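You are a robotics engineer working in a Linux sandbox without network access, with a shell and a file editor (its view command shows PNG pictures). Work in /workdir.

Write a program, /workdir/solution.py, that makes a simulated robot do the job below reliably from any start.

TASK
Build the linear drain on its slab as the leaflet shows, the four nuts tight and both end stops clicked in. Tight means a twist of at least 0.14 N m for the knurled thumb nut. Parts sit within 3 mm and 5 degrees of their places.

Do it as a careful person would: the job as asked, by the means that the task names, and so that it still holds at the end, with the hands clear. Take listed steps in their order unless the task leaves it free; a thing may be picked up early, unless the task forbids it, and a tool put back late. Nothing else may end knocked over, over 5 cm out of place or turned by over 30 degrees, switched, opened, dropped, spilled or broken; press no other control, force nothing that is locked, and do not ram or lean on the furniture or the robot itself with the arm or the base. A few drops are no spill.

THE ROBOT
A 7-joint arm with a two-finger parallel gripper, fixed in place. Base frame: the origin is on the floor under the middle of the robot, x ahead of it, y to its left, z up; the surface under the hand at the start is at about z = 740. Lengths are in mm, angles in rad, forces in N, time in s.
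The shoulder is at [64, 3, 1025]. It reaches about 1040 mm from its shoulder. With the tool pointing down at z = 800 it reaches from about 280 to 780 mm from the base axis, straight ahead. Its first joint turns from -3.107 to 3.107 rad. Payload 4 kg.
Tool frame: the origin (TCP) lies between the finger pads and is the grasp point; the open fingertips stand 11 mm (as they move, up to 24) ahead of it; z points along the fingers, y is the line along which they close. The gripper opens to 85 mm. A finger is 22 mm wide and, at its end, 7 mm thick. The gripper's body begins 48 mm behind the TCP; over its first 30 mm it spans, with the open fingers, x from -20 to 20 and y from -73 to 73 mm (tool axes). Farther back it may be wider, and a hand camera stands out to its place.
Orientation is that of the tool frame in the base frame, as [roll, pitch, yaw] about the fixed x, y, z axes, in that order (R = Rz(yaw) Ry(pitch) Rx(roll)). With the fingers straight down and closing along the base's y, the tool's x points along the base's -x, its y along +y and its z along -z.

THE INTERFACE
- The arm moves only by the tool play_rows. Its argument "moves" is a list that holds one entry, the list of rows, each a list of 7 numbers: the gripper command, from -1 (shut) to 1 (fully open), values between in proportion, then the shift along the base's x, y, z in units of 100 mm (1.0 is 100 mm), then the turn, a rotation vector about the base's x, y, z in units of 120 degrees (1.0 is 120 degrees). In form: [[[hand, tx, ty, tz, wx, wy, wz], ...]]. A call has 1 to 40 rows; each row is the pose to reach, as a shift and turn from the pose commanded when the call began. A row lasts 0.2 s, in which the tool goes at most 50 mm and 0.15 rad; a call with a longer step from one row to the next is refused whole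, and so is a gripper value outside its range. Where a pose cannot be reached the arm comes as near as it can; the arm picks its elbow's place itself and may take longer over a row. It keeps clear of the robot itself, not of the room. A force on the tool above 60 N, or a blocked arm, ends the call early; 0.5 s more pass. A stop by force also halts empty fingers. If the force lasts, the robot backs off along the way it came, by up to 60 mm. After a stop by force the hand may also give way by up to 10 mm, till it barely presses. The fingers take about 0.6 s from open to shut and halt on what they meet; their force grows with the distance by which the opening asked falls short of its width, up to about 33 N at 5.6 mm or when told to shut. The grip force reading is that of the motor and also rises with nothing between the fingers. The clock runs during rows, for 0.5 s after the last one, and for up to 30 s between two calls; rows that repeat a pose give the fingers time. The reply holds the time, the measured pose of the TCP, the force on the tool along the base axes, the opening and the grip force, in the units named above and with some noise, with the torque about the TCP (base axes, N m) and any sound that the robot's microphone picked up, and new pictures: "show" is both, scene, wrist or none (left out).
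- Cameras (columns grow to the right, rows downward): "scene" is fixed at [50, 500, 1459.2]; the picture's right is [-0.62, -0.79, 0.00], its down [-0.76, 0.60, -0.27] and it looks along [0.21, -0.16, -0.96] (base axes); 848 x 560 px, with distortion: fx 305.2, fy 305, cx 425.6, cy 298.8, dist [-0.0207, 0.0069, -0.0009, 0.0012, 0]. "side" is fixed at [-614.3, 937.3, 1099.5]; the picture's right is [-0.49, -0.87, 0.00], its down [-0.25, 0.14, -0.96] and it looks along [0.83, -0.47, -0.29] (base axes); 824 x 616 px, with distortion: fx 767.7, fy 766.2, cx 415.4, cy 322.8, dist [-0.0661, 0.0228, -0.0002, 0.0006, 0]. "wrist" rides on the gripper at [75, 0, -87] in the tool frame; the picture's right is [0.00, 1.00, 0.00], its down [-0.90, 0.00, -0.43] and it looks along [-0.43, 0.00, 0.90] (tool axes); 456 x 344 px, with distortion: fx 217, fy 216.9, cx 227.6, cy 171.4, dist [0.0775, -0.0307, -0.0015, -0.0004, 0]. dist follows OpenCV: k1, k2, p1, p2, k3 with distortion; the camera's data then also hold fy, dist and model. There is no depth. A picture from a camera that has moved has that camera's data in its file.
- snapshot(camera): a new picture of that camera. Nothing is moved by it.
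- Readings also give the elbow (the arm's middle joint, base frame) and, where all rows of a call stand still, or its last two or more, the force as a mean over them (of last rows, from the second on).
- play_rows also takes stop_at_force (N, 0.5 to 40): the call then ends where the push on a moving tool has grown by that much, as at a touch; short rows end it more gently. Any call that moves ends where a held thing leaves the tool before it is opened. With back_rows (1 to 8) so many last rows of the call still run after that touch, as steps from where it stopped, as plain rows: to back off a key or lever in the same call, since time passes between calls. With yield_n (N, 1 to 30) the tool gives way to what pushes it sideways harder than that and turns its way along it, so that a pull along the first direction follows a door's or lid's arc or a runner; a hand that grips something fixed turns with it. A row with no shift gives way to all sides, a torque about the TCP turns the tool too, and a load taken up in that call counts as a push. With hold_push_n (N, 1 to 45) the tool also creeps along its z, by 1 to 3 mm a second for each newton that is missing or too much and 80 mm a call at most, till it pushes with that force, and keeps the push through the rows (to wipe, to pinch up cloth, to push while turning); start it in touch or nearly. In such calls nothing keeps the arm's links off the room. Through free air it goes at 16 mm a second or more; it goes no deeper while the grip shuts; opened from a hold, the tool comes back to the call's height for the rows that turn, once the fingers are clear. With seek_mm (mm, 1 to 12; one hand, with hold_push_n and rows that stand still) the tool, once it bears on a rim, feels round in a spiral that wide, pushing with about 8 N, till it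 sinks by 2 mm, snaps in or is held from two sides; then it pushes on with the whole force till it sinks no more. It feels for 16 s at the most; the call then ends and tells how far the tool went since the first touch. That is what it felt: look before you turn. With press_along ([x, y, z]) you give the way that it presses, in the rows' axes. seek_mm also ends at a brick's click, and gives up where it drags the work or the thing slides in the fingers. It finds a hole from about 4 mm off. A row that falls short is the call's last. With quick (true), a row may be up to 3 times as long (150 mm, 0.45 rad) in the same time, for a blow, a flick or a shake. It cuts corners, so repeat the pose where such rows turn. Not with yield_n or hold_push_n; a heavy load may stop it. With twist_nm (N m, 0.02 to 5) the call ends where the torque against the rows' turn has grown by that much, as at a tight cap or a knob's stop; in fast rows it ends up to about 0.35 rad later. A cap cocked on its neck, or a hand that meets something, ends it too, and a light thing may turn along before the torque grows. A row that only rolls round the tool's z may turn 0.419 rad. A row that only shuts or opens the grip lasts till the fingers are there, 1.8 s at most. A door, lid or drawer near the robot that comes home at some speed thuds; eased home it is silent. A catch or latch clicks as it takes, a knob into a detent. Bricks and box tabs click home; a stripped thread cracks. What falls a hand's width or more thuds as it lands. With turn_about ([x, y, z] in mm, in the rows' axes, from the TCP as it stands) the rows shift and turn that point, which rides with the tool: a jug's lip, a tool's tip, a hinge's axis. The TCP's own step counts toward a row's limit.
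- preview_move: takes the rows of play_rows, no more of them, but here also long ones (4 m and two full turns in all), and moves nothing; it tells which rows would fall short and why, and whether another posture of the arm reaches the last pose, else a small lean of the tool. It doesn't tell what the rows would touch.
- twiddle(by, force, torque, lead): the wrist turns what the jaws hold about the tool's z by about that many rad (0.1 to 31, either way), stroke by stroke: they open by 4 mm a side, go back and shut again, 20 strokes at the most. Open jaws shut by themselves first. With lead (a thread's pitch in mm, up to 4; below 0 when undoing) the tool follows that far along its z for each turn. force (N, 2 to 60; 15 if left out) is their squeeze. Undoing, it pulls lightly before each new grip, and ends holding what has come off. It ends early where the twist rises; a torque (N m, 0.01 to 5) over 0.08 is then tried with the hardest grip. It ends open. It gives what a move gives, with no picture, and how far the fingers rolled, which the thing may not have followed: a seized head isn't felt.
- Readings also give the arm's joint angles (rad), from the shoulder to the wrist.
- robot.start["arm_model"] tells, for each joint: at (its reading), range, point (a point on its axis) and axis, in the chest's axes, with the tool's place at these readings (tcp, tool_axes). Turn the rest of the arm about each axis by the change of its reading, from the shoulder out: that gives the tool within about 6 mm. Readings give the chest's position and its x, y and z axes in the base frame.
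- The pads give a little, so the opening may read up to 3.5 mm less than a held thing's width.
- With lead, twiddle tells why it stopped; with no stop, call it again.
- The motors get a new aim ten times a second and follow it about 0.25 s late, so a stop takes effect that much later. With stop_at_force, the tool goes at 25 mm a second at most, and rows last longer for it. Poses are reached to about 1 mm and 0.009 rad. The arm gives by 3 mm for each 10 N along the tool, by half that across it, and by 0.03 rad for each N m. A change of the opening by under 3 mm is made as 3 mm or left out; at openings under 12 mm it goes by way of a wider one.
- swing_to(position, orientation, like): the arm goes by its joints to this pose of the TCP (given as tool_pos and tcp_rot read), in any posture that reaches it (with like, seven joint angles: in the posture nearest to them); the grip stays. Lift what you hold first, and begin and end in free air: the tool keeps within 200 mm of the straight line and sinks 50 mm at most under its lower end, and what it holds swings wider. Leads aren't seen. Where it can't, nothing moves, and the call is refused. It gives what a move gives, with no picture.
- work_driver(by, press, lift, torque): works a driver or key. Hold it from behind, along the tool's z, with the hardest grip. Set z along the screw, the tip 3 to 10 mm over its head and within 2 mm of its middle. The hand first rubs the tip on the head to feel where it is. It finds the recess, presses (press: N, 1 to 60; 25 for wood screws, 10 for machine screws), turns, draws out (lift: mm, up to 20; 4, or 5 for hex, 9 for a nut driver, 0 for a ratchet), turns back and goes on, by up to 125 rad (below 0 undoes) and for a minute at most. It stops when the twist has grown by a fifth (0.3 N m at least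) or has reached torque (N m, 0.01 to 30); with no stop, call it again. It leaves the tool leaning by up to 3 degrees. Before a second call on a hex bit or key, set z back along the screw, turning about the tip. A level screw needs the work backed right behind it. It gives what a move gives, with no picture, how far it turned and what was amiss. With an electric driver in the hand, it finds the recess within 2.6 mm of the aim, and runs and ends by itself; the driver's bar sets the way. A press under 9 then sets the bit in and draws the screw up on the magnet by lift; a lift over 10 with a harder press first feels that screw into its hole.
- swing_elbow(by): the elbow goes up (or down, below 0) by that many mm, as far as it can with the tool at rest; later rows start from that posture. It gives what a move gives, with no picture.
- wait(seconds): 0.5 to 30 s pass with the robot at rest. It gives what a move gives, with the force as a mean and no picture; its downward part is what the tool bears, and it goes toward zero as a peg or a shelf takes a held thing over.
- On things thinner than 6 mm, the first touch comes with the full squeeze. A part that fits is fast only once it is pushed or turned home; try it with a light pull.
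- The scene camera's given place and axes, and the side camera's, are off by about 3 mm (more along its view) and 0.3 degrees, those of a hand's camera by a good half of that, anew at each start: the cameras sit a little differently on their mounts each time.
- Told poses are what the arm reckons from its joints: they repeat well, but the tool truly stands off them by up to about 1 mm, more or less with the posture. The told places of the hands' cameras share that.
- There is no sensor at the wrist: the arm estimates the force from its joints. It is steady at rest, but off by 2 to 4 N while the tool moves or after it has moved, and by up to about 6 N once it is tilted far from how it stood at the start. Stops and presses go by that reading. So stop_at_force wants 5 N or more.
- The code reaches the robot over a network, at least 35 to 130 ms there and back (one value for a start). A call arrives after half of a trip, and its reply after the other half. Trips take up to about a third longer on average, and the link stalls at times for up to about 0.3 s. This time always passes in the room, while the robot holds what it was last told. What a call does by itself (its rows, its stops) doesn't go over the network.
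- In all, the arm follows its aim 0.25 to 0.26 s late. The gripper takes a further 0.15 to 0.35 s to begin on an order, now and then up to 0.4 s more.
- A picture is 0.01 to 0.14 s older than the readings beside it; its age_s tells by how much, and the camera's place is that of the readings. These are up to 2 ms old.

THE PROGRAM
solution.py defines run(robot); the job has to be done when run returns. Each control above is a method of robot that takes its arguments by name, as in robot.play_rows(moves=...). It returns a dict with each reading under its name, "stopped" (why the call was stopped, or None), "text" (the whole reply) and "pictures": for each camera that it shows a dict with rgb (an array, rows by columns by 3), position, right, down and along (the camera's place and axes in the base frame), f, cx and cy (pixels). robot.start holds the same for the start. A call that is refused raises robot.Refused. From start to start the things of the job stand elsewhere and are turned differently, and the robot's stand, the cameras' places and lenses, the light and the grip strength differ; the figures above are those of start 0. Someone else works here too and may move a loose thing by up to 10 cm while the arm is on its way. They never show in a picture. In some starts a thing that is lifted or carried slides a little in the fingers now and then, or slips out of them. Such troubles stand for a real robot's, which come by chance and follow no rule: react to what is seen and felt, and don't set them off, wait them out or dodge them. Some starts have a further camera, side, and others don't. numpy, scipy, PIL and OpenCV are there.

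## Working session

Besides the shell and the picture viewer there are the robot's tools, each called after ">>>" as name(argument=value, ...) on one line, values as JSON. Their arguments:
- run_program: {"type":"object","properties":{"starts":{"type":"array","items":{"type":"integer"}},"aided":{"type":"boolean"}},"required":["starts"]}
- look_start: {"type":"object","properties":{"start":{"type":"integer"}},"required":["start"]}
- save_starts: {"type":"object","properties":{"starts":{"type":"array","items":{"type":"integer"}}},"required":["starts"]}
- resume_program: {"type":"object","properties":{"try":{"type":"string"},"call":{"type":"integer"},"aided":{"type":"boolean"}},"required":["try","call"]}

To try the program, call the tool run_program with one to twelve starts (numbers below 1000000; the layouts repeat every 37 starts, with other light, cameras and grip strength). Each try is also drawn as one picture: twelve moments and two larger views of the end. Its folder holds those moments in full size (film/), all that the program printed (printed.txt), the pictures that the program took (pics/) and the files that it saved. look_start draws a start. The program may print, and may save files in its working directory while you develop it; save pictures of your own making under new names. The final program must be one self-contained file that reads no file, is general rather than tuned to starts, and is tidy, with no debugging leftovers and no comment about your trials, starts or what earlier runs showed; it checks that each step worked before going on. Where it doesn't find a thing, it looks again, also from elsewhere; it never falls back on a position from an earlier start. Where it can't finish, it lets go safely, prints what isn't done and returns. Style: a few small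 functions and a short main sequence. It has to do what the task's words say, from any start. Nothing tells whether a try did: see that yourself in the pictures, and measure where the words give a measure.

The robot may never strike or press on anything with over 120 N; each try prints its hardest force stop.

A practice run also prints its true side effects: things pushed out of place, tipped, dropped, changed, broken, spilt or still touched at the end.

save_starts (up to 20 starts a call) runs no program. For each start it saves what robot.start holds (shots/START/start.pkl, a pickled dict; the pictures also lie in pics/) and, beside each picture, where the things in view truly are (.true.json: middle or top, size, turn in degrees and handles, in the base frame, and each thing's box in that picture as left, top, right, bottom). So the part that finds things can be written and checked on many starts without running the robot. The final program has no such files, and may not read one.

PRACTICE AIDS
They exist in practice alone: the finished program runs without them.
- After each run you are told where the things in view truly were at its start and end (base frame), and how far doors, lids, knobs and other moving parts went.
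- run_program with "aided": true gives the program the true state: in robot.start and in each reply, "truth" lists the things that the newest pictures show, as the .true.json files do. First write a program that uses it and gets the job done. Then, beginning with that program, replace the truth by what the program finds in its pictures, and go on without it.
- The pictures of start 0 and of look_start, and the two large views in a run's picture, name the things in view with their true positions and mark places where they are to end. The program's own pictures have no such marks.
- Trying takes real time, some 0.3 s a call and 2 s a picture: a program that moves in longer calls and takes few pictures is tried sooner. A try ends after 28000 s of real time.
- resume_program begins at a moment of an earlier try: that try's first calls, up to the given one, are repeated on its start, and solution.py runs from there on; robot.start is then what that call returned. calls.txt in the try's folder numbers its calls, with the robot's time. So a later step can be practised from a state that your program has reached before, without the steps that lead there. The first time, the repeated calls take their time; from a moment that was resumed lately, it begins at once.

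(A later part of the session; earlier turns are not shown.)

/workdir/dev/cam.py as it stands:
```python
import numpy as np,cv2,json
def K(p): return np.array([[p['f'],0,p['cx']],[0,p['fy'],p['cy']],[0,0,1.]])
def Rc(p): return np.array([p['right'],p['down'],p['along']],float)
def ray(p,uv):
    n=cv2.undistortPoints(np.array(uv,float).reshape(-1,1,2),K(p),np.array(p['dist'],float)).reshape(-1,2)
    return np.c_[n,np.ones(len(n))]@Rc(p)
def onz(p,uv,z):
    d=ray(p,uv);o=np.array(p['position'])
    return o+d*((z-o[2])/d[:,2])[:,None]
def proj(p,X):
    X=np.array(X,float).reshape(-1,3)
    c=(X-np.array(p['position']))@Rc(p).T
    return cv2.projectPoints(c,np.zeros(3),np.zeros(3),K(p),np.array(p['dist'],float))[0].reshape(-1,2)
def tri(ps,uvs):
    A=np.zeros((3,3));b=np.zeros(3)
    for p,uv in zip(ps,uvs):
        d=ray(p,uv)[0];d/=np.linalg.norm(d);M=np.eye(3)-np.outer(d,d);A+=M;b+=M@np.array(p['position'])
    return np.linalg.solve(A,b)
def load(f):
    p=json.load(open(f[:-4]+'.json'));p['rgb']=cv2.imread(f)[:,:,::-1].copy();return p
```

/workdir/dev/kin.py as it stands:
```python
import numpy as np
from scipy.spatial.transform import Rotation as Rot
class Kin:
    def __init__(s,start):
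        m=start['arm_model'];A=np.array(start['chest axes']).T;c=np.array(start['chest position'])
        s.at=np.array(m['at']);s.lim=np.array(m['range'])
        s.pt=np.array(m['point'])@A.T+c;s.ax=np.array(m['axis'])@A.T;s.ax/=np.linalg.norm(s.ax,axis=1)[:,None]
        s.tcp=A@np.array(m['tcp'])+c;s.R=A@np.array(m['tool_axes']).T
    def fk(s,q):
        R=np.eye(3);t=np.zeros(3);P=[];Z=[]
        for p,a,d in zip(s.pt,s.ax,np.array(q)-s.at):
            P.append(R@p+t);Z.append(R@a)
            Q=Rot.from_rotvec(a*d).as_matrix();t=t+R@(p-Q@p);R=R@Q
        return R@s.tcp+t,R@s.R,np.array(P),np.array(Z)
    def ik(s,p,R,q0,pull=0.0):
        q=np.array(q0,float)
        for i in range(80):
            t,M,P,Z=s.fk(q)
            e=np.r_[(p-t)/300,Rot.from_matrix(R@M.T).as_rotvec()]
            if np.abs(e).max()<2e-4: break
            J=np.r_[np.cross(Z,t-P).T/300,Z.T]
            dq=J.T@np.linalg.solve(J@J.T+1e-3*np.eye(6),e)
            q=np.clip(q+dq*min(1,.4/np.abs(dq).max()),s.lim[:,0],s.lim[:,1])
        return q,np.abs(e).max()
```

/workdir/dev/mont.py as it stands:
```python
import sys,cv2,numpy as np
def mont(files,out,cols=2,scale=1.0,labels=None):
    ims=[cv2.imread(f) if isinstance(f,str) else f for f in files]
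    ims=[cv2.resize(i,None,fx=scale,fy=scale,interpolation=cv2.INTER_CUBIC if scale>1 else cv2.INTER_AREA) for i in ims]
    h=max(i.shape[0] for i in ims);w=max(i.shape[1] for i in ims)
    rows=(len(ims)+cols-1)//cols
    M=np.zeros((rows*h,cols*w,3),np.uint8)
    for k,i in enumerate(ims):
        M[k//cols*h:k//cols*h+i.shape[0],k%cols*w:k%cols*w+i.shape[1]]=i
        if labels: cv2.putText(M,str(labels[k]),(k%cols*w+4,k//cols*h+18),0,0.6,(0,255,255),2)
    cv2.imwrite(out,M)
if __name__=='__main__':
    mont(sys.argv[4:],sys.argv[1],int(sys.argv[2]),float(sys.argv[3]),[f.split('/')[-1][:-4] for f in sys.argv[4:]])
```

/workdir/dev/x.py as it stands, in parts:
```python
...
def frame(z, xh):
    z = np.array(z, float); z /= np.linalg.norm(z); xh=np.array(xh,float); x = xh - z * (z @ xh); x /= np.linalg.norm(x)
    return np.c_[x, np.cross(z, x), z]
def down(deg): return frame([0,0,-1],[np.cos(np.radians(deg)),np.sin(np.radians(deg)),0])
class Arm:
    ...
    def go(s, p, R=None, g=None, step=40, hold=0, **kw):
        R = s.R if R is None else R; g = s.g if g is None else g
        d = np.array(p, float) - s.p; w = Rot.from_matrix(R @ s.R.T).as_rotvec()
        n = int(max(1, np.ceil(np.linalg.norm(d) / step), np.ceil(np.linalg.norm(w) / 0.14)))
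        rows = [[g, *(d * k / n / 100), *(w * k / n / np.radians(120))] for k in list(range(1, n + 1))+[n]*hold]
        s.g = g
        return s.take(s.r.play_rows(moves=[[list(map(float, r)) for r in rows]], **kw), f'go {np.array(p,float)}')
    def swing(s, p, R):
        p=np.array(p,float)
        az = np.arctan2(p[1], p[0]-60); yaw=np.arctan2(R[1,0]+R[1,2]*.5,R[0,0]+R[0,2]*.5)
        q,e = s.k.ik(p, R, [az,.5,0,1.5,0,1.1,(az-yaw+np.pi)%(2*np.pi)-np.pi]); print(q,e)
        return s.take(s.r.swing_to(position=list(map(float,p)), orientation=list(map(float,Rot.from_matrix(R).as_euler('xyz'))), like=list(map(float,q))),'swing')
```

View /workdir/dev/m1.png

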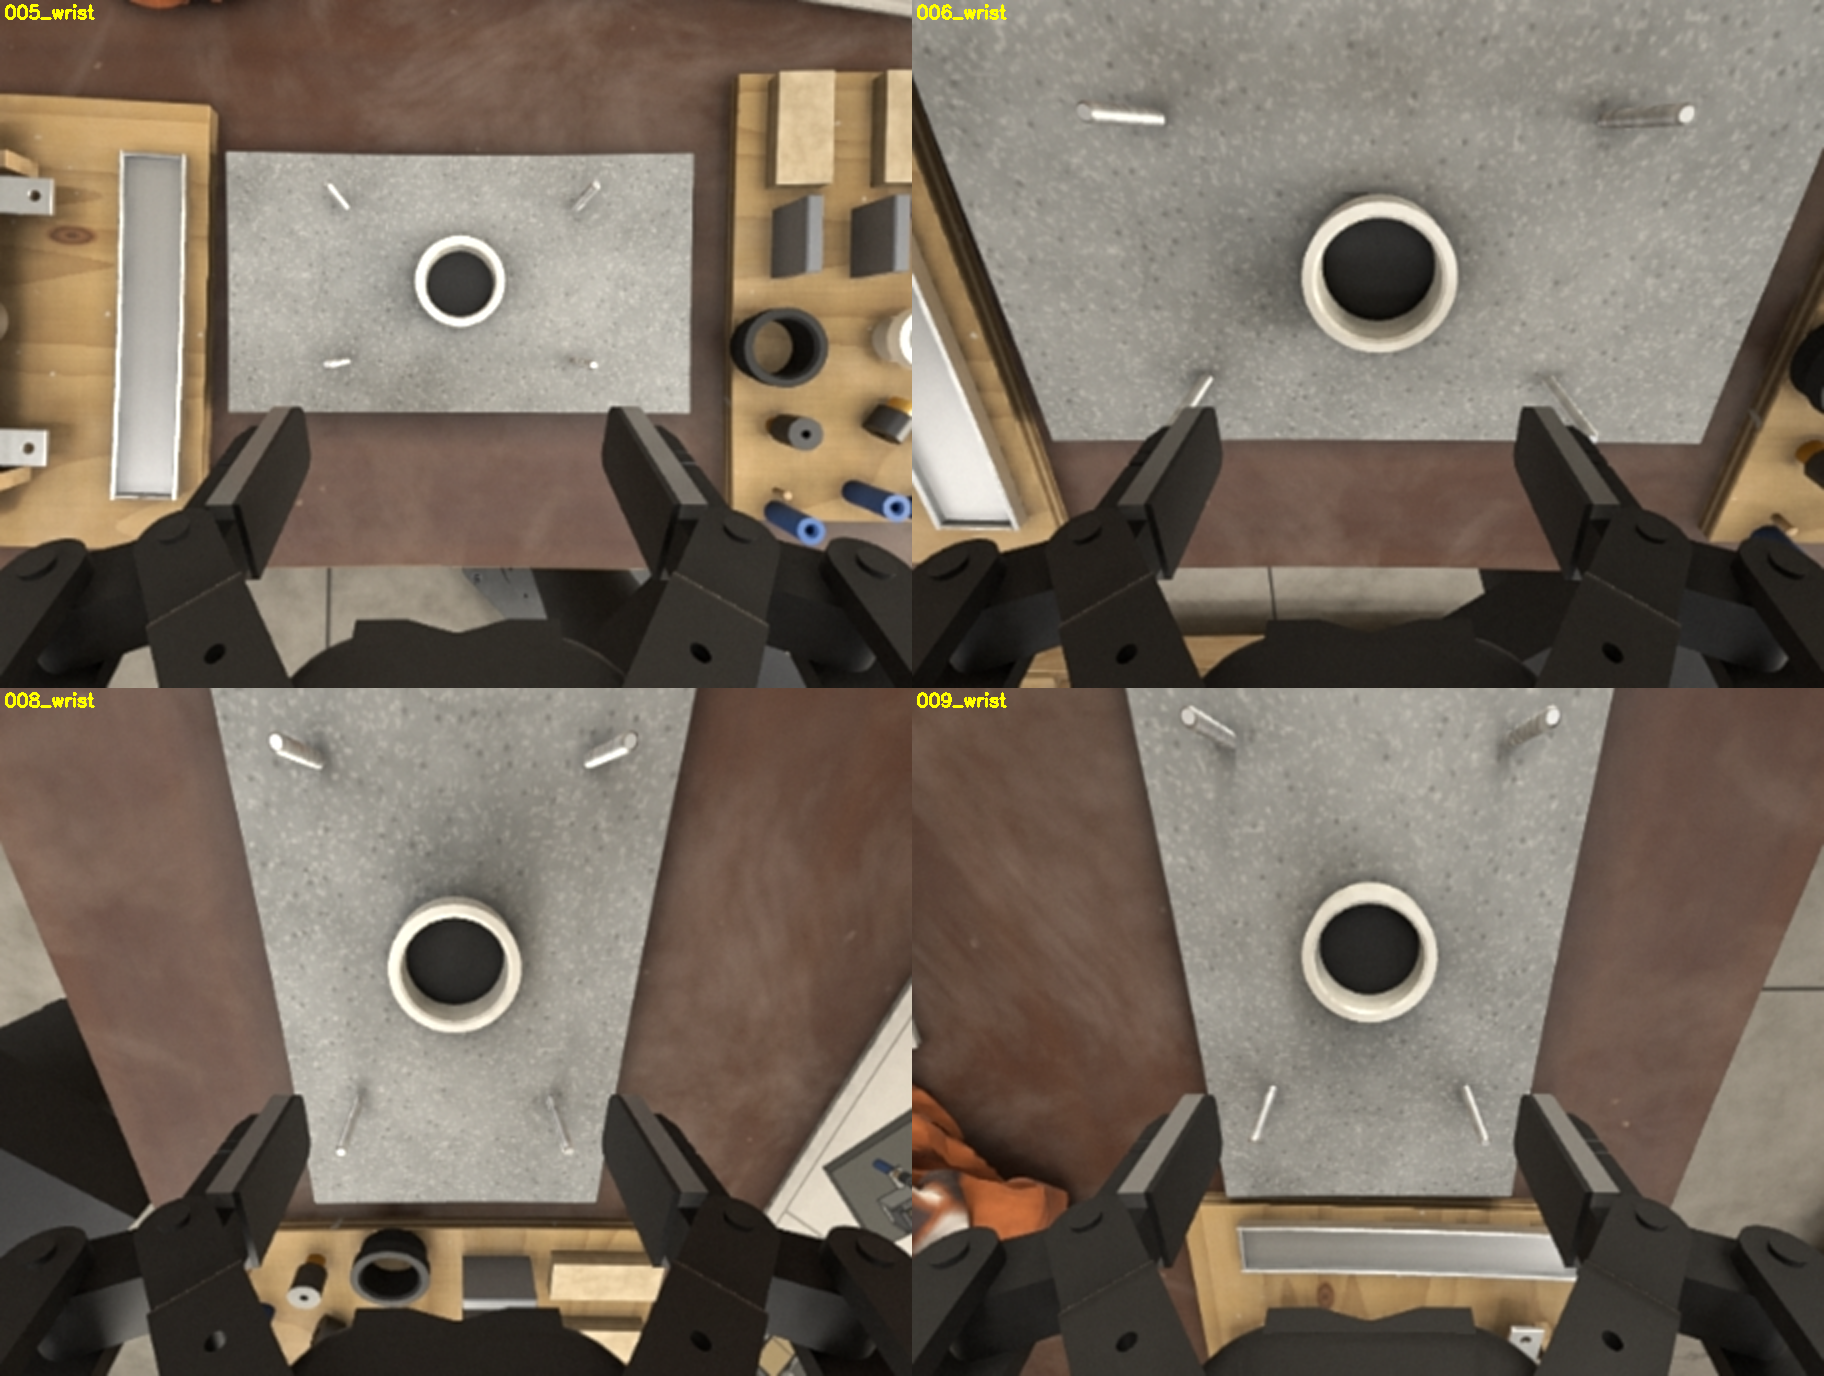

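View /workdir/dev/m2.png

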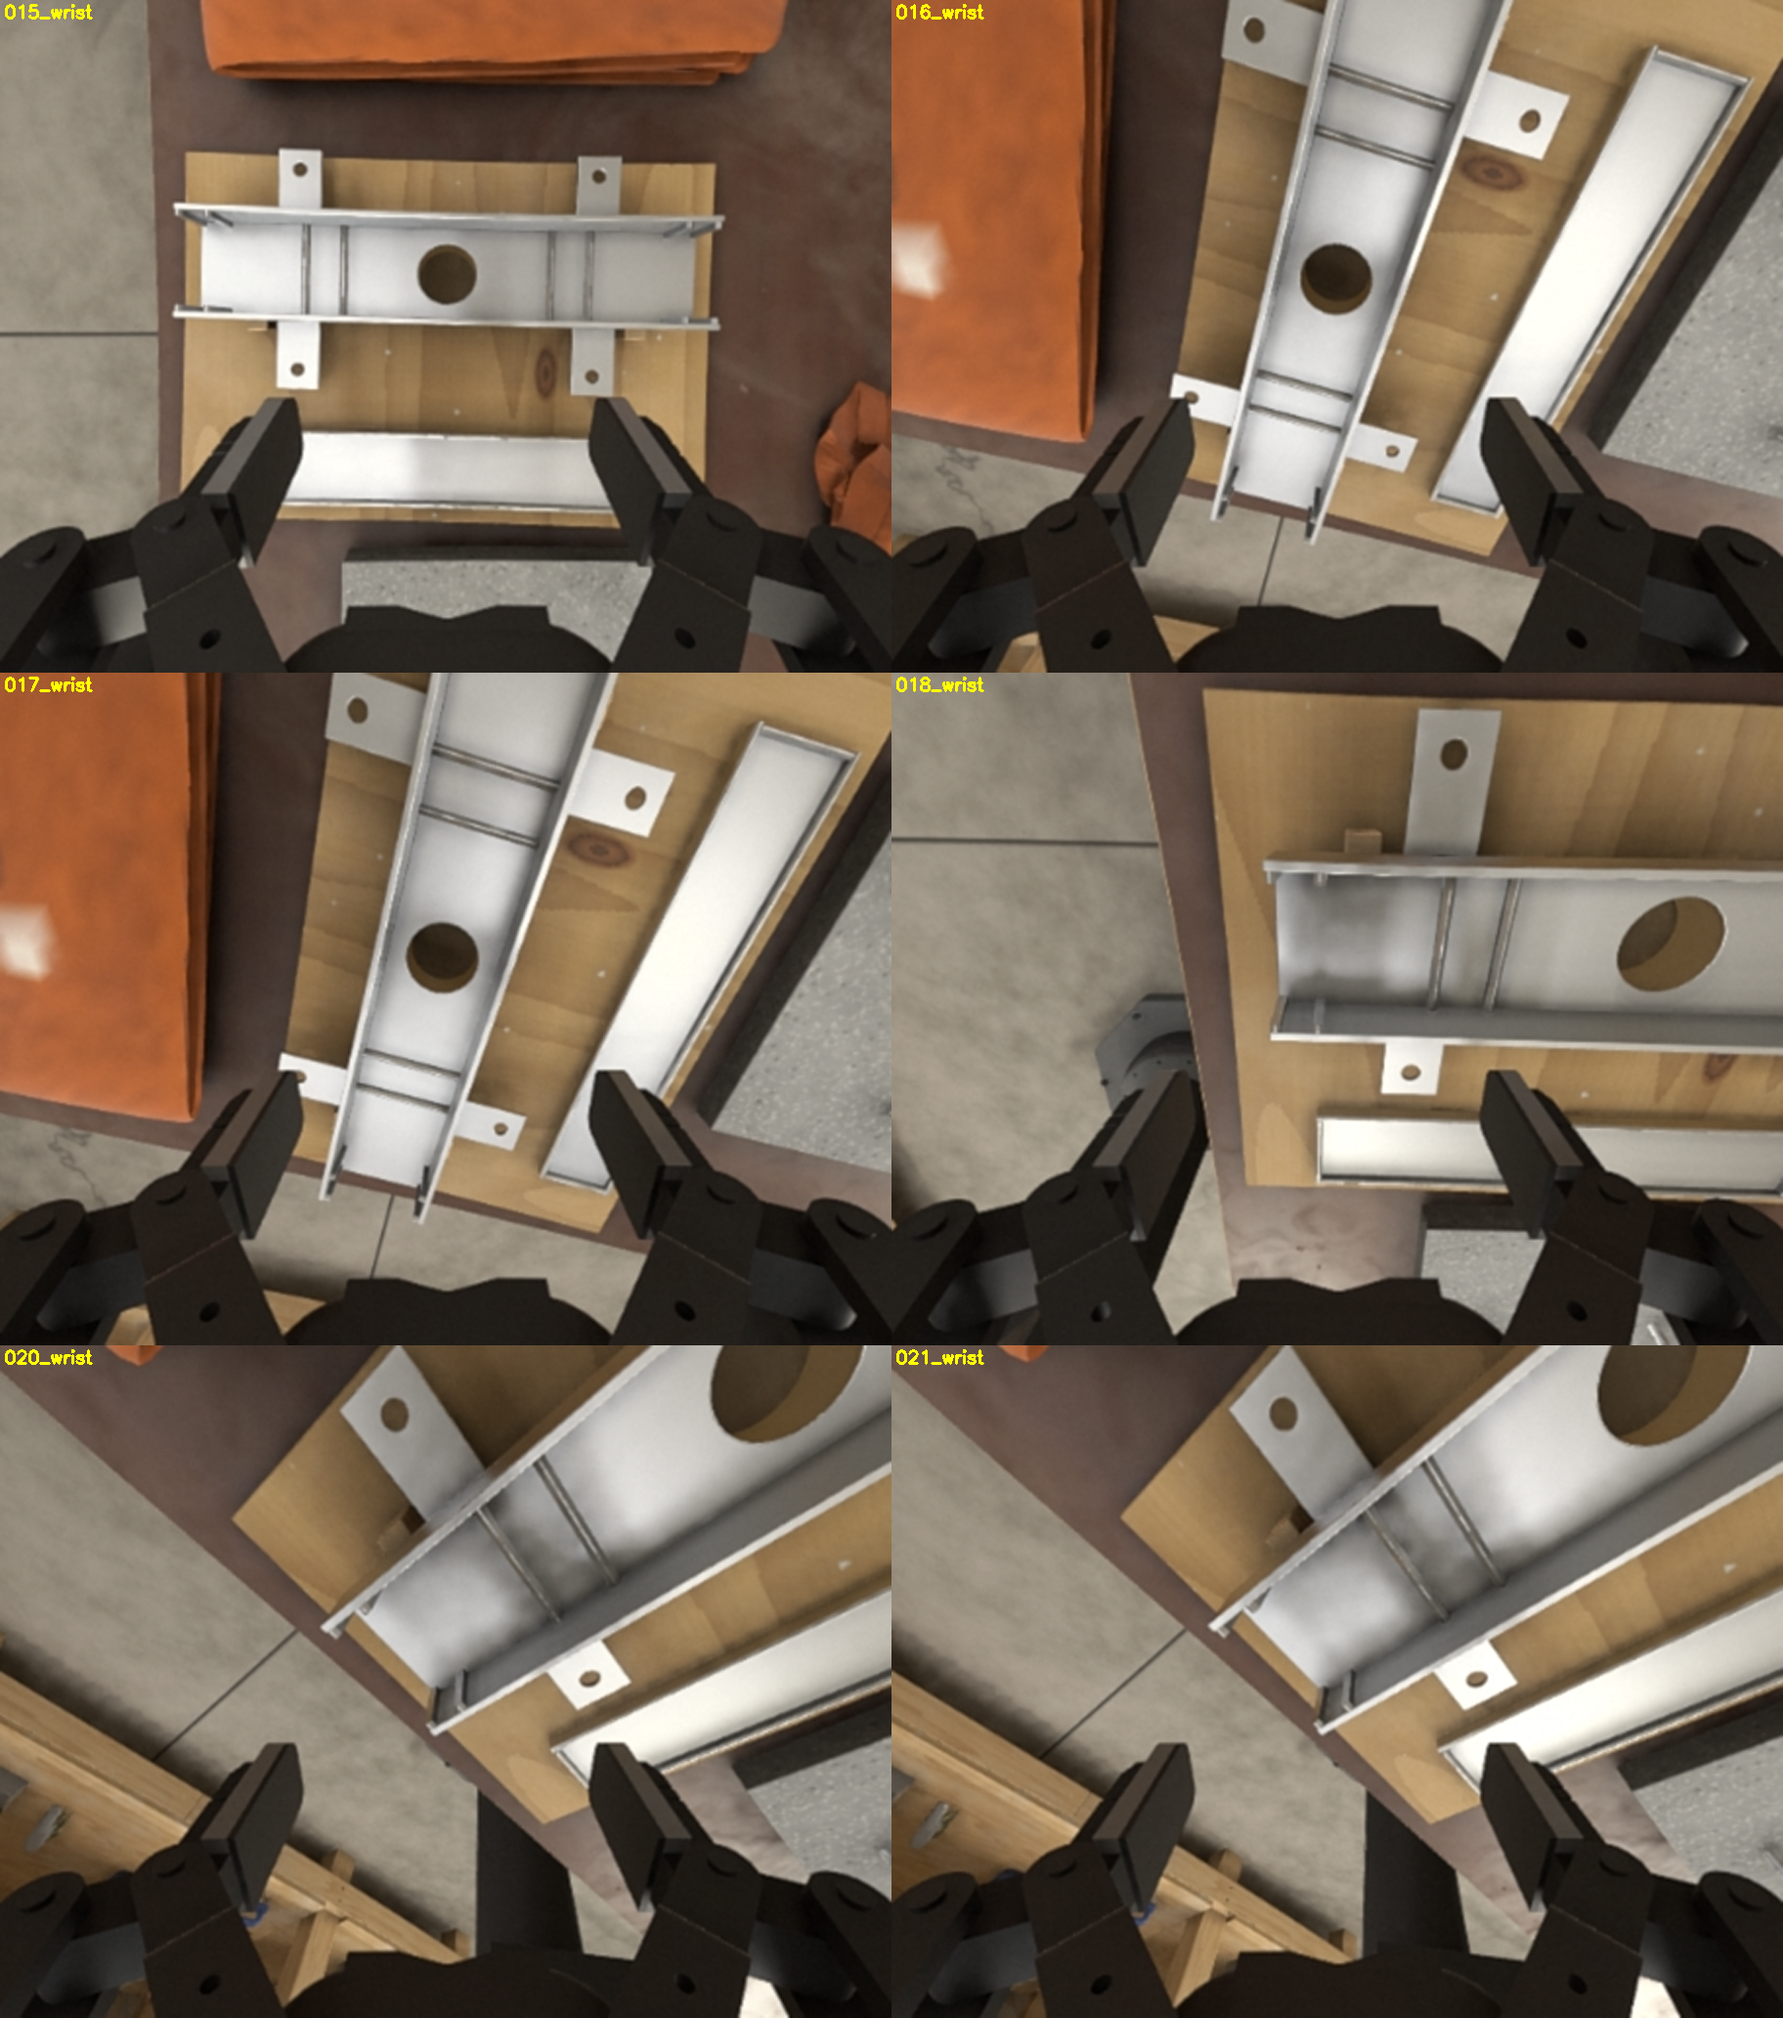

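```bash
cd /workdir; fs=($(ls runs/006_start0/pics/*wrist.png)); echo ${#fs[@]}; python3 - <<'E'
import sys,glob; sys.path.insert(0,'dev')
from cam import *
from mont import mont
fs=sorted(glob.glob('runs/006_start0/pics/*wrist.png'))[-11:]
print(fs)
mont([cv2.imread(f)[:250] for f in fs[:8]],'dev/m1.png',2,2.1,[f[-13:-10] for f in fs])
E
```

```text
25
['runs/006_start0/pics/030_wrist.png', 'runs/006_start0/pics/031_wrist.png', 'runs/006_start0/pics/032_wrist.png', 'runs/006_start0/pics/034_wrist.png', 'runs/006_start0/pics/035_wrist.png', 'runs/006_start0/pics/039_wrist.png', 'runs/006_start0/pics/040_wrist.png', 'runs/006_start0/pics/042_wrist.png', 'runs/006_start0/pics/043_wrist.png', 'runs/006_start0/pics/045_wrist.png', 'runs/006_start0/pics/046_wrist.png']
```

View /workdir/dev/m1.png

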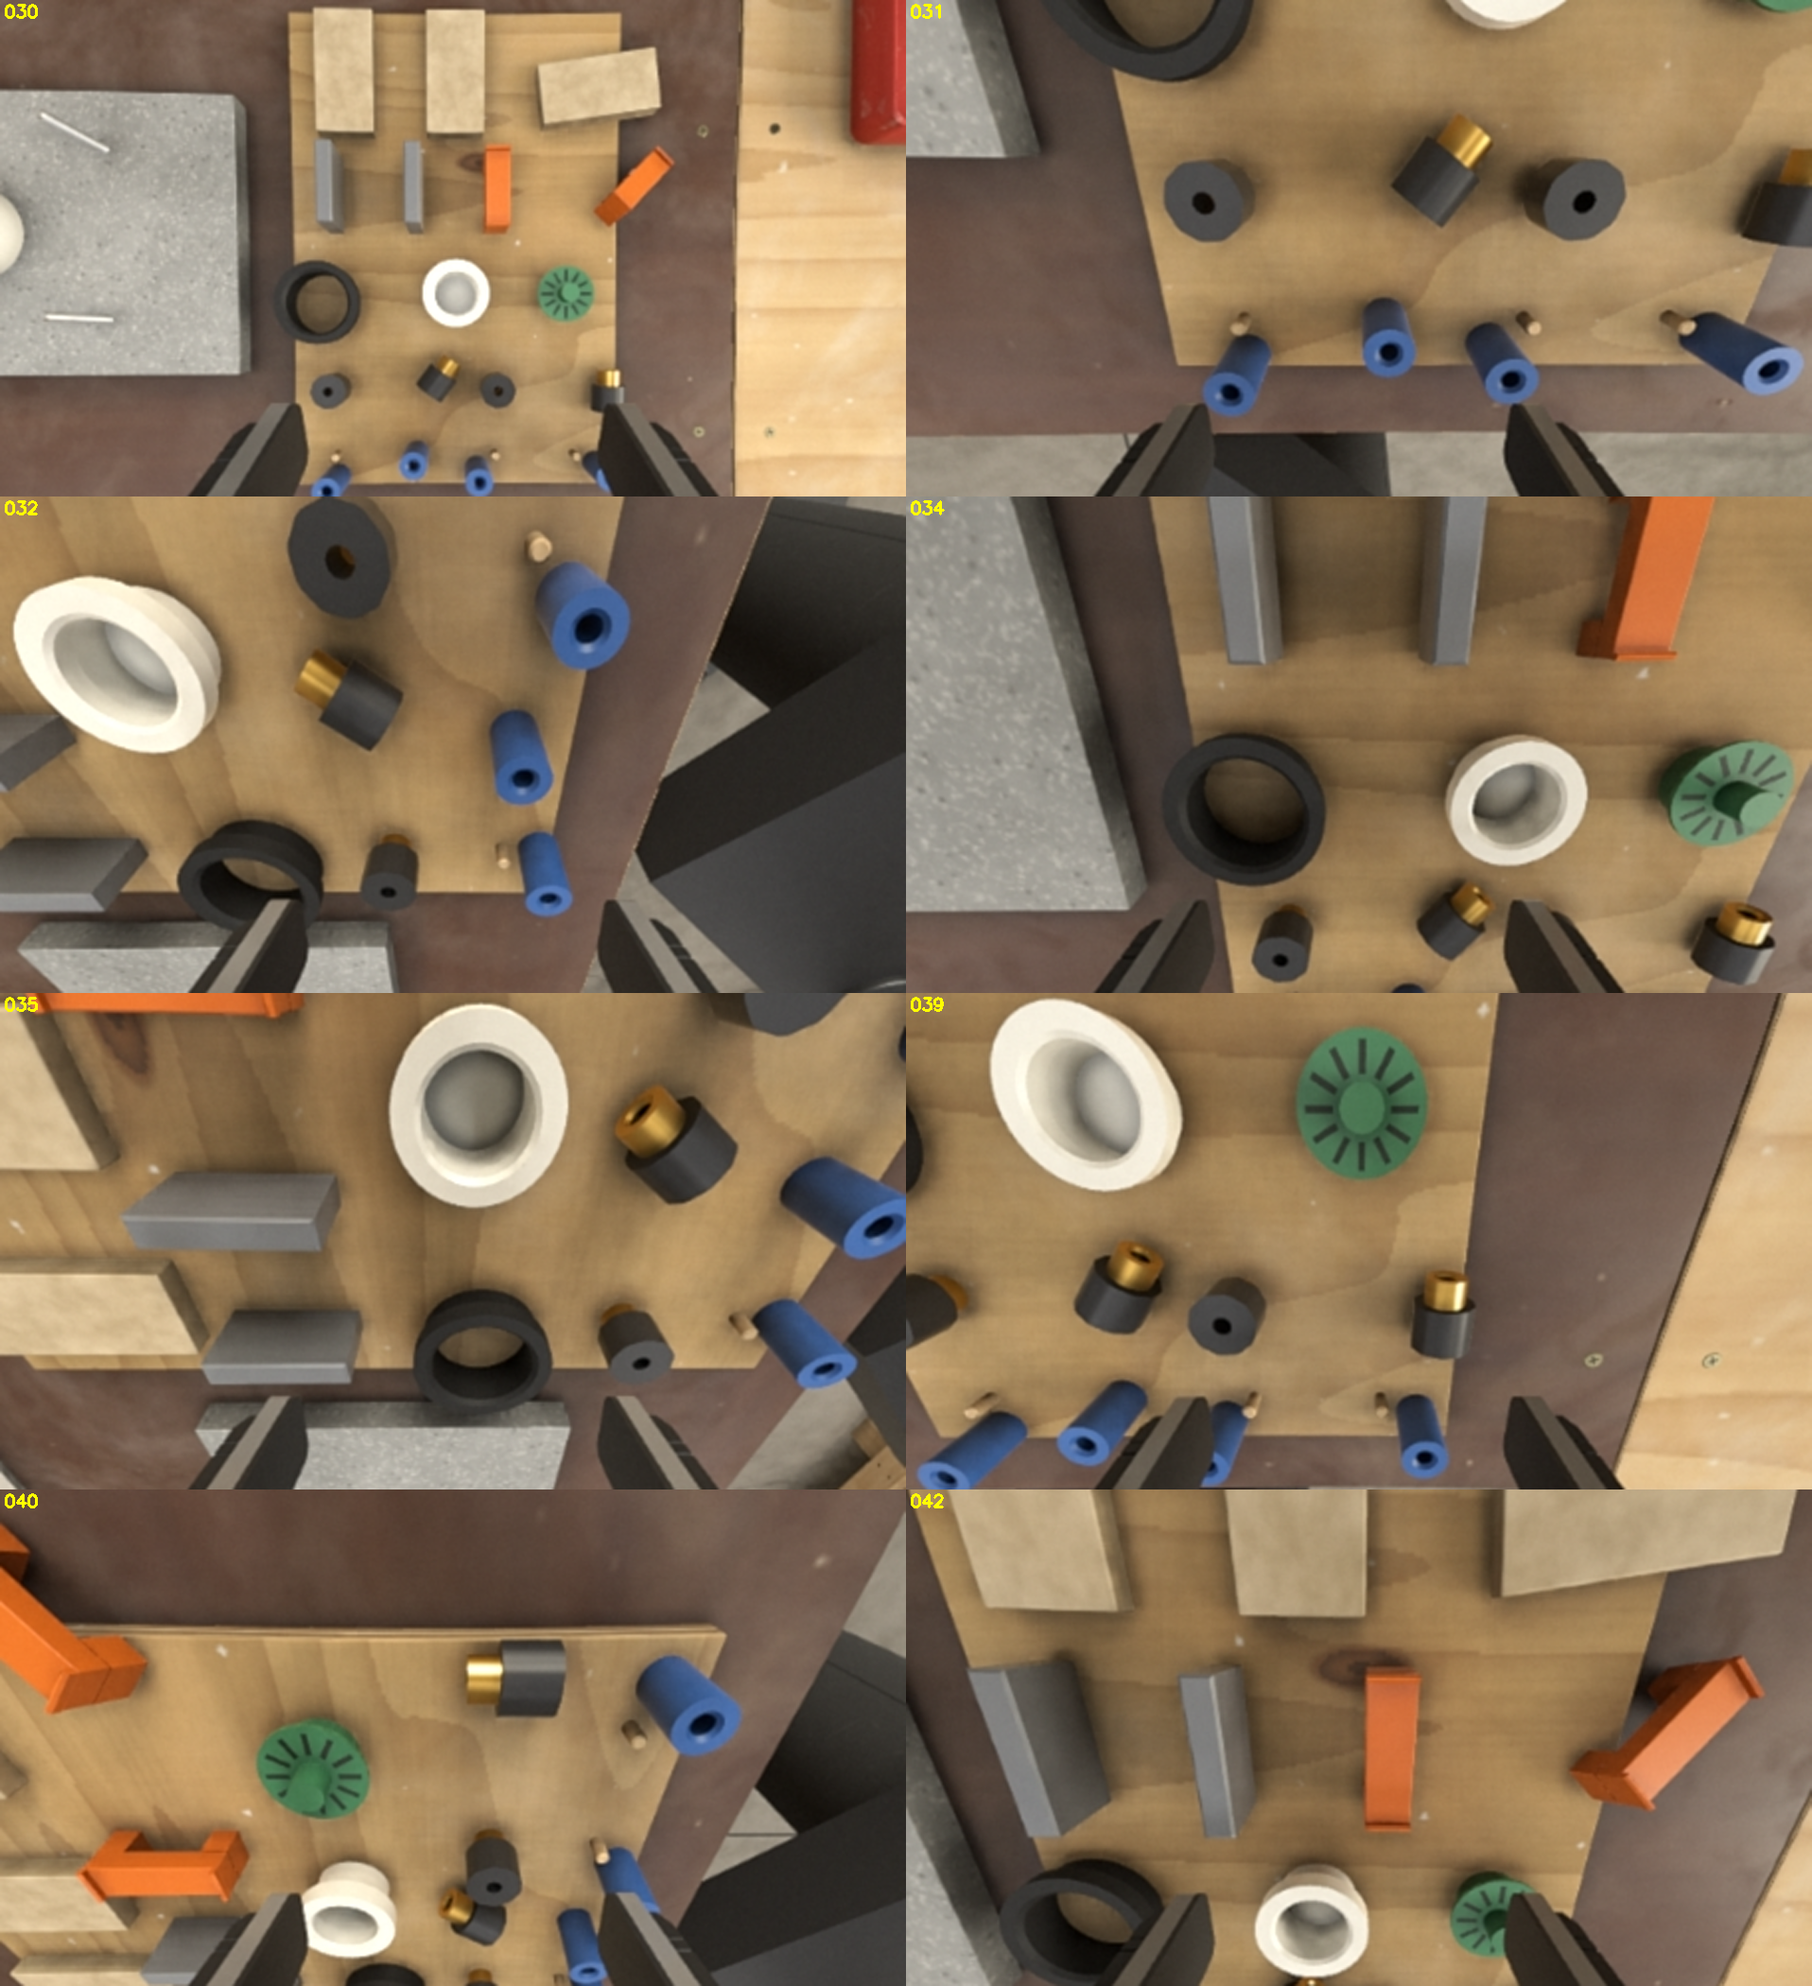

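```bash
cd /workdir; python3 - <<'E'
import sys,glob; sys.path.insert(0,'dev')
from cam import *
p=load('runs/006_start0/pics/030_wrist.png')
s=2.1*1839/1916
for z in (778,782): print(onz(p,np.array([(329,185),(420,187)])/s,z))
q=load('runs/006_start0/pics/042_wrist.png')
print(tri([p,q],[np.array([420,187])/s,np.array([1227-919.5,1780-1512])/s]))
E
cat >> dev/x.py <<'E'
def tip(w): return 11+57.15*(np.sqrt(1-(w/114.3-.087)**2)-.755)
def G(w): return float(np.clip(w/42.5-1,-1,1))
E
cat > solution.py <<'E'
import sys; sys.path.insert(0,'/workdir/dev')
from x import *
def run(robot):
    a = Arm(robot)
    a.swing([330, 400, 1050], down(45))
    cam=robot.start['pictures']['scene']
    def show(xy, ztip, w, yaw, foot, d=85, op=14):
        R=down(yaw); z=ztip+tip(w)
        a.go([*xy, 880], R, G(w+op)); a.go([*xy, z+30]); a.go([*xy, z],step=15,show='wrist'); a.go([*xy,z],g=-1,hold=3,show='wrist')
        a.go([*xy, 900],show='wrist')
        al=np.array(cam['along']); Rs=frame(-np.array(cam['right']),-al)
        c=np.array(cam['position'])+al*d-Rs[:,2]*(z-foot-12)
        a.go([*xy,1100]); a.swing(c+al*60,Rs); a.go(c,Rs,show='scene')
        a.go(c,Rs@Rot.from_euler('z',50,degrees=True).as_matrix(),show='scene')
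        a.go(c+al*60,Rs); a.swing([*xy,1100],R); a.go([*xy,z+30],R); a.go([*xy,z+.5],step=10); a.go([*xy,z+.5],g=G(w+op),hold=2); a.go([*xy,880])
    show([312,330],768,55,135,752,110)
    show([231,237],774,17,45,752)
    show([276,282],772,21,45,752)
    show([382,269],773,43,135,752,100)
    show([435,216],774,13,45,752)
    show([451,298],771,16,45,752,100)
    show([412,337],772,9,45,752,100)
E
```

```text
[[372.65817156 376.92236727 778.        ]
 [412.63236824 335.88061349 778.        ]]
[[372.47301493 375.12835994 782.        ]
 [411.88040272 334.66855233 782.        ]]
[412.36352049 336.99610778 777.64364163]
```

>>> run_program(starts=[0], aided=true)

```text
start 0: the program crashed; ended at 18 s after 8 calls; force stops 0; side effects: ld seal is still touched; picture: runs/007_start0/film.png
truly, at the start (base frame, mm): outlet seal middle [312.0, 330.0, 763.0], turned 62.0 degrees; height sleeve middle [231.0, 237.0, 768.0], turned 31.0 degrees; height sleeve middle [282.0, 209.0, 768.0], turned -45.0 degrees; height sleeve middle [305.0, 170.0, 768.0], turned -62.0 degrees; height sleeve middle [368.0, 113.0, 768.0], turned 87.0 degrees; drain channel middle [-81.0, 747.0, 779.0], turned 43.0 degrees; support bridge middle [451.0, 298.0, 766.0], turned -45.0 degrees; support bridge middle [520.0, 234.0, 760.0], turned 90.0 degrees; odour trap middle [382.0, 269.0, 765.0], turned -45.0 degrees; hair sieve middle [435.0, 216.0, 767.0], turned -45.0 degrees; tile carrier middle [2.0, 659.0, 756.0], turned 43.0 degrees; stone strip middle [435.0, 428.0, 758.0], turned 45.0 degrees; stone strip middle [488.0, 375.0, 758.0], turned 45.0 degrees; stone strip middle [549.0, 299.0, 758.0], turned -38.0 degrees; knurled thumb nut middle [276.0,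 282.0, 766.0], turned -45.0 degrees; knurled thumb nut middle [334.0, 236.0, 763.0], turned 11.0 degrees
truly, at the end (base frame, mm): outlet seal middle [312.0, 330.0, 1072.0], turned 64.0 degrees; height sleeve middle [231.0, 237.0, 768.0], turned 32.0 degrees; height sleeve middle [282.0, 209.0, 768.0], turned -45.0 degrees; height sleeve middle [305.0, 170.0, 768.0], turned -62.0 degrees; height sleeve middle [368.0, 113.0, 768.0], turned 88.0 degrees; drain channel middle [-81.0, 747.0, 779.0], turned 43.0 degrees; support bridge middle [451.0, 298.0, 766.0], turned -45.0 degrees; support bridge middle [520.0, 234.0, 760.0], turned 90.0 degrees; odour trap middle [382.0, 269.0, 765.0], turned -45.0 degrees; hair sieve middle [435.0, 216.0, 767.0], turned -45.0 degrees; tile carrier middle [2.0, 659.0, 756.0], turned 43.0 degrees; stone strip middle [435.0, 428.0, 758.0], turned 45.0 degrees; stone strip middle [488.0, 375.0, 758.0], turned 45.0 degrees; stone strip middle [549.0, 299.0, 758.0], turned -38.0 degrees; knurled thumb nut middle [276.0, 282.0, 766.0], turned -45.0 degrees; knurled thumb nut middle [334.0, 236.0, 763.0], turned 11.0 degrees
rot: [-3.141, 0.007, 2.358] | wrist_force: [-1.2, 0.9, 0.0] | wrist_torque: [0.03, -0.04, 0.11] | width: 69.1 | gripper_force: 0.2 | joint angles: [0.75, 0.588, -0.243, 1.922, 0.23, 0.66, 1.222] 
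go [312.   330.   788.37] time: 12.8 | tool_pos: [310.9, 329.5, 788.2] | tcp_rot: [3.14, 0.005, 2.358] | wrist_force: [-0.7, 0.6, 1.0] | wrist_torque: [-0.12, 0.07, 0.09] | width: 69.1 | gripper_force: 0.0 | joint angles: [0.768, 0.648, -0.22, 1.948, 0.257, 0.574, 1.199] 
go [312.   330.   788.37] time: 15.0 | tool_pos: [313.4, 330.7, 790.9] | tcp_rot: [3.135, 0.007, 2.356] | wrist_force: [-1.4, 1.5, 5.7] | mean force: [-1.63, 1.11, 5.55] | wrist_torque: [-0.18, 0.01, -0.01] | width: 30.4 | gripper_force: 31.3 | joint angles: [0.766, 0.642, -0.22, 1.944, 0.257, 0.576, 1.197] 
go [312. 330. 900.] time: 16.2 | tool_pos: [310.9, 329.3, 897.9] | tcp_rot: [3.136, 0.007, 2.357] | wrist_force: [-0.9, 0.7, -0.2] | wrist_torque: [-0.04, 0.17, 0.04] | width: 30.1 | gripper_force: 30.9 | joint angles: [0.719, 0.44, -0.279, 1.838, 0.162, 0.881, 1.278] 
go [ 312.  330. 1100.] time: 18.1 | tool_pos: [312.5, 330.0, 1100.2] | tcp_rot: [3.136, 0.007, 2.355] | wrist_force: [-1.1, 1.1, 0.3] | wrist_torque: [-0.06, 0.07, -0.06] | width: 30.1 | gripper_force: 31.1 | joint angles: [0.677, 0.262, -0.33, 1.396, 0.093, 1.494, 1.351] 
[ 1.85  0.01 -0.43  2.06  1.67  1.4  -1.81] 1.7564908837732304e-06
Traceback (most recent call last):
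  File "solution.py", line 16, in run
    show([312,330],768,55,135,752,110)
    ~~~~^^^^^^^^^^^^^^^^^^^^^^^^^^^^^^
  File "solution.py", line 13, in show
    a.go([*xy,1100]); a.swing(c+al*60,Rs); a.go(c,Rs,show='scene')
                      ~~~~~~~^^^^^^^^^^^^
  File "/workdir/dev/x.py", line 29, in swing
    return s.take(s.r.swing_to(position=list(map(float,p)), orientation=list(map(float,Rot.from_matrix(R).as_euler('xyz'))), like=list(map(float,q))),'swing')
                  ~~~~~~~~~~~~^^^^^^^^^^^^^^^^^^^^^^^^^^^^^^^^^^^^^^^^^^^^^^^^^^^^^^^^^^^^^^^^^^^^^^^^^^^^^^^^^^^^^^^^^^^^^^^^^^^^^^^^^^^^^^^^^^^^^^^
Refused: it found no way there; nothing moved
```

```bash
cd /workdir; python3 - <<'E'
import json
for t in json.load(open('shots/3/pics/000_scene.true.json'))['things']: print(t['name'],t['centre'],t['yaw'],t['tilt'])
E
```

```text
outlet seal [435.0, 286.0, 763.0] -45.0 0
height sleeve [603.0, 148.0, 748.0] 44.0 90
height sleeve [435.0, 124.0, 768.0] -93.0 0
height sleeve [303.0, 253.0, 748.0] -138.0 90
height sleeve [361.0, 156.0, 756.0] -57.0 0
drain channel [28.0, 728.0, 779.0] 44.0 0
support bridge [557.0, 263.0, 766.0] -45.0 0
support bridge [597.0, 223.0, 766.0] -45.0 0
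odour trap [488.0, 233.0, 765.0] -45.0 0
hair sieve [541.0, 180.0, 767.0] -45.0 0
tile carrier [112.0, 641.0, 756.0] 44.0 0
stone strip [541.0, 392.0, 758.0] 45.0 0
stone strip [594.0, 339.0, 758.0] 45.0 0
stone strip [647.0, 286.0, 758.0] 45.0 0
knurled thumb nut [383.0, 247.0, 766.0] -45.0 0
knurled thumb nut [422.0, 207.0, 766.0] -45.0 0
```

```bash
cd /workdir; cat > solution.py <<'E'
import sys; sys.path.insert(0,'/workdir/dev')
from x import *
def run(robot):
    a = Arm(robot)
    a.swing([330, 400, 1000], down(45))
    cam=robot.start['pictures']['scene']; al=np.array(cam['along'])
    rad=np.array([.5,.866,0]); zt=rad-al*(al@rad); Rs=frame(zt,-al)
    def show(xy, ztip, w, yaw, foot, d=110, op=14, g=-1, off=0):
        R=down(yaw); z=ztip+tip(w); xy=np.array(xy)+R[:2,1]*off
        a.go([*xy, 880], R, G(w+op)); a.go([*xy, z+30]); a.go([*xy, z],step=15); a.go([*xy,z],g=g,hold=3)
        a.go([*xy, 900],show='wrist')
        c=np.array(cam['position'])+al*d-Rs[:,2]*(z-foot-12)
        a.go([*xy,1000]); a.go(c+al*60,Rs); a.go(c,Rs,show='scene')
        a.go(c,Rs@Rot.from_euler('z',70,degrees=True).as_matrix(),show='scene')
        a.go(c,Rot.from_rotvec(Rs[:,1]*.6).as_matrix()@Rs,show='scene')
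        a.go(c+al*60,Rs); a.go([*xy,1000],R); a.go([*xy,z+30],R); a.go([*xy,z+.5],step=10); a.go([*xy,z+.5],g=G(w+op),hold=2); a.go([*xy,880])
    show([435,286],766,6,135,752,120,off=24)
    show([435,124],774,17,45,752)
    show([383,247],772,21,45,752)
    show([488,233],773,43,135,752,120)
    show([541,180],774,13,45,752)
    show([557,263],771,16,45,752,120)
    show([518,302],772,9,45,752,120)
    # channel
    xy=[28,728];R=down(44);z=790+tip(56)
    a.go([330,400,950]); a.go([60,640,900],R,1);a.go([*xy,845],R);a.go([*xy,z],step=15);a.go([*xy,z],g=-1,hold=3);a.go([*xy,850],show='wrist');a.go([60,640,900]);a.go([300,500,1000])
    c=np.array(cam['position'])+al*230
    Rc=Rs@Rot.from_euler('z',90,degrees=True).as_matrix()
    a.go(c+al*60,Rs);a.go(c,Rs,show='scene');a.go(c+al*20,Rot.from_rotvec(Rs[:,1]*.4).as_matrix()@Rs,show='scene');a.go(c,Rs@Rot.from_euler('z',45,degrees=True).as_matrix(),show='scene');a.go(c-al*60,Rc,show='scene')
    a.go(c-al*60+Rc[:,0]*100,Rc,show='scene')
E
```

```text
(no output)
```

>>> run_program(starts=[3], aided=true)

```text
start 3: the program ran to its end; ended at 247 s after 127 calls; force stops 0; side effects: ld channel is still touched; picture: runs/008_start3/film.png
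truly, at the start (base frame, mm): outlet seal middle [435.0, 286.0, 763.0], turned -45.0 degrees; height sleeve middle [603.0, 148.0, 748.0], turned 44.0 degrees; height sleeve middle [435.0, 124.0, 768.0], turned -93.0 degrees; height sleeve middle [303.0, 253.0, 748.0], turned -138.0 degrees; height sleeve middle [361.0, 156.0, 756.0], turned -57.0 degrees; drain channel middle [28.0, 728.0, 779.0], turned 44.0 degrees; support bridge middle [557.0, 263.0, 766.0], turned -45.0 degrees; support bridge middle [597.0, 223.0, 766.0], turned -45.0 degrees; odour trap middle [488.0, 233.0, 765.0], turned -45.0 degrees; hair sieve middle [541.0, 180.0, 767.0], turned -45.0 degrees; tile carrier middle [112.0, 641.0, 756.0], turned 44.0 degrees; stone strip middle [541.0, 392.0, 758.0], turned 45.0 degrees; stone strip middle [594.0, 339.0, 758.0], turned 45.0 degrees; stone strip middle [647.0, 286.0, 758.0], turned 45.0 degrees; knurled thumb nut middle [383.0, 247.0, 766.0], turned -45.0 degrees; knurled thumb nut middle [422.0, 207.0, 766.0], turned -45.0 degrees
truly, at the end (base frame, mm): outlet seal middle [434.0, 286.0, 763.0], turned -45.0 degrees; height sleeve middle [603.0, 148.0, 748.0], turned 44.0 degrees; height sleeve middle [435.0, 124.0, 768.0], turned -93.0 degrees; height sleeve middle [303.0, 253.0, 748.0], turned -138.0 degrees; height sleeve middle [361.0, 156.0, 756.0], turned -57.0 degrees; drain channel middle [439.0, 561.0, 1123.0], turned -30.0 degrees; support bridge middle [558.0, 264.0, 766.0], turned -45.0 degrees; support bridge middle [597.0, 224.0, 766.0], turned -45.0 degrees; odour trap middle [487.0, 233.0, 765.0], turned -45.0 degrees; hair sieve middle [541.0, 180.0, 767.0], turned -45.0 degrees; tile carrier middle [112.0,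 641.0, 756.0], turned 44.0 degrees; stone strip middle [541.0, 393.0, 758.0], turned 45.0 degrees; stone strip middle [594.0, 340.0, 758.0], turned 45.0 degrees; stone strip middle [647.0, 286.0, 758.0], turned 45.0 degrees; knurled thumb nut middle [384.0, 246.0, 766.0], turned -45.0 degrees; knurled thumb nut middle [422.0, 207.0, 766.0], turned -45.0 degrees
4 | tool_pos: [28.0, 725.6, 849.3] | tcp_rot: [-3.135, -0.009, 0.77] | wrist_force: [0.0, 0.6, -2.9] | wrist_torque: [-0.11, -0.07, 0.11] | width: 57.9 | gripper_force: 27.6 | joint angles: [1.613, 1.395, -0.887, 0.023, 0.887, 1.721, -0.86] 
go [ 60. 640. 900.] time: 232.7 | tool_pos: [59.1, 642.9, 900.3] | tcp_rot: [-3.138, -0.002, 0.768] | wrist_force: [0.6, -0.3, -4.9] | wrist_torque: [0.23, 0.05, 0.03] | width: 57.9 | gripper_force: 27.5 | joint angles: [1.274, 1.079, -0.951, 0.848, 0.803, 1.496, -1.166] 
go [ 300.  500. 1000.] time: 235.6 | tool_pos: [301.0, 499.2, 1000.4] | tcp_rot: [-3.138, -0.002, 0.768] | wrist_force: [-0.1, 0.2, -3.5] | wrist_torque: [0.08, -0.06, 0.1] | width: 57.9 | gripper_force: 27.8 | joint angles: [0.661, 0.843, -1.094, 1.11, 0.723, 1.557, -0.813] 
go [ 300.18  541.66 1047.39] time: 239.3 | tool_pos: [299.3, 542.1, 1046.9] | tcp_rot: [-2.887, -1.037, 0.829] | wrist_force: [0.9, -0.4, -2.1] | wrist_torque: [-0.29, -0.23, 0.06] | width: 57.9 | gripper_force: 27.4 | joint angles: [0.396, 0.475, -1.049, 2.107, 2.264, 0.559, -2.248] 
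go [ 320.83  564.07 1099.08] time: 240.3 | tool_pos: [321.1, 564.3, 1100.1] | tcp_rot: [-2.892, -1.038, 0.827] | wrist_force: [0.0, -0.2, -2.1] | wrist_torque: [-0.23, -0.2, -0.06] | width: 57.9 | gripper_force: 28.3 | joint angles: [0.445, 0.368, -0.92, 1.936, 1.957, 0.351, -1.967] 
go [ 313.95  556.6  1081.85] time: 242.0 | tool_pos: [313.9, 556.7, 1081.5] | tcp_rot: [-2.299, -1.396, 0.213] | wrist_force: [3.5, 0.4, -1.5] | wrist_torque: [-0.2, -0.09, 0.46] | width: 57.9 | gripper_force: 27.8 | joint angles: [0.482, 0.738, -1.073, 2.26, 2.765, 1.241, -2.513] 
go [ 320.83  564.07 1099.08] time: 244.0 | tool_pos: [321.1, 563.6, 1099.1] | tcp_rot: [-2.183, -0.55, -0.098] | wrist_force: [1.3, -0.5, -3.0] | wrist_torque: [-0.19, -0.34, 0.1] | width: 57.9 | gripper_force: 28.1 | joint angles: [0.237, 0.602, -1.36, 1.936, 1.913, 0.656, -2.531] 
go [ 341.49  586.49 1150.76] time: 245.8 | tool_pos: [341.2, 587.0, 1150.1] | tcp_rot: [-2.089, 0.127, -0.525] | wrist_force: [1.5, -0.5, -2.2] | wrist_torque: [-0.18, -0.13, 0.16] | width: 57.9 | gripper_force: 27.5 | joint angles: [0.236, 0.648, -1.454, 1.745, 1.682, 0.719, -3.0] 
go [ 427.37  536.9  1137.95] time: 247.0 | tool_pos: [427.6, 536.9, 1138.4] | tcp_rot: [-2.089, 0.136, -0.523] | wrist_force: [0.6, 0.8, -2.8] | wrist_torque: [-0.19, -0.25, -0.04] | width: 57.9 | gripper_force: 28.1 | joint angles: [-0.016, 0.735, -1.515, 1.756, 1.63, 0.588, -2.789]
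```

```bash
cd /workdir; grep -o "tool_pos: [^|]*|.*width: [^|]*| gripper_force: [^|]*" runs/008_start3/printed.txt | sed 's/tcp_rot.*width/width/' | awk '$NF>10' | awk '{w=$(NF-3); if (w-p>1||p-w>1) print; p=w}'; grep -n "reach\|stop" runs/008_start3/printed.txt | cut -c1-60,300-480; python3 - <<'E'
import sys,glob; sys.path.insert(0,'dev')
from cam import *
from mont import mont
fs=sorted(glob.glob('runs/008_start3/pics/*scene.png'))[1:]
print(len(fs))
mont([cv2.imread(f)[130:400,280:570] for f in fs[:21]],'dev/m1.png',6,1.1,[f[-13:-10] for f in fs])
mont([cv2.imread(f) for f in fs[21:25]],'dev/m2.png',2,1,[f[-13:-10] for f in fs[21:]])
E
```

```text
tool_pos: [449.6, 301.6, 792.9] | width: 17.1 | gripper_force: 20.4 
tool_pos: [451.0, 302.9, 885.3] | width: 0.0 | gripper_force: 21.0 
tool_pos: [435.2, 124.0, 799.2] | width: 16.8 | gripper_force: 28.3 
tool_pos: [384.1, 246.7, 797.1] | width: 21.3 | gripper_force: 27.6 
tool_pos: [488.4, 232.7, 795.5] | width: 43.2 | gripper_force: 27.2 
tool_pos: [541.7, 179.6, 799.7] | width: 12.0 | gripper_force: 27.7 
tool_pos: [557.2, 262.5, 795.9] | width: 15.9 | gripper_force: 27.6 
tool_pos: [518.3, 301.6, 797.5] | width: 9.9 | gripper_force: 27.9 
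tool_pos: [28.1, 728.5, 810.0] | width: 57.9 | gripper_force: 27.9 
118:go [ 28. 728. 845.] time: 226.4 | tool_pos: [29.7, 723.1as far as the arm can: row 3 (row 3: joint 4 at its end (1 is at the shoulder); short by 6.0 mm and 0.0 rad) 
26
```

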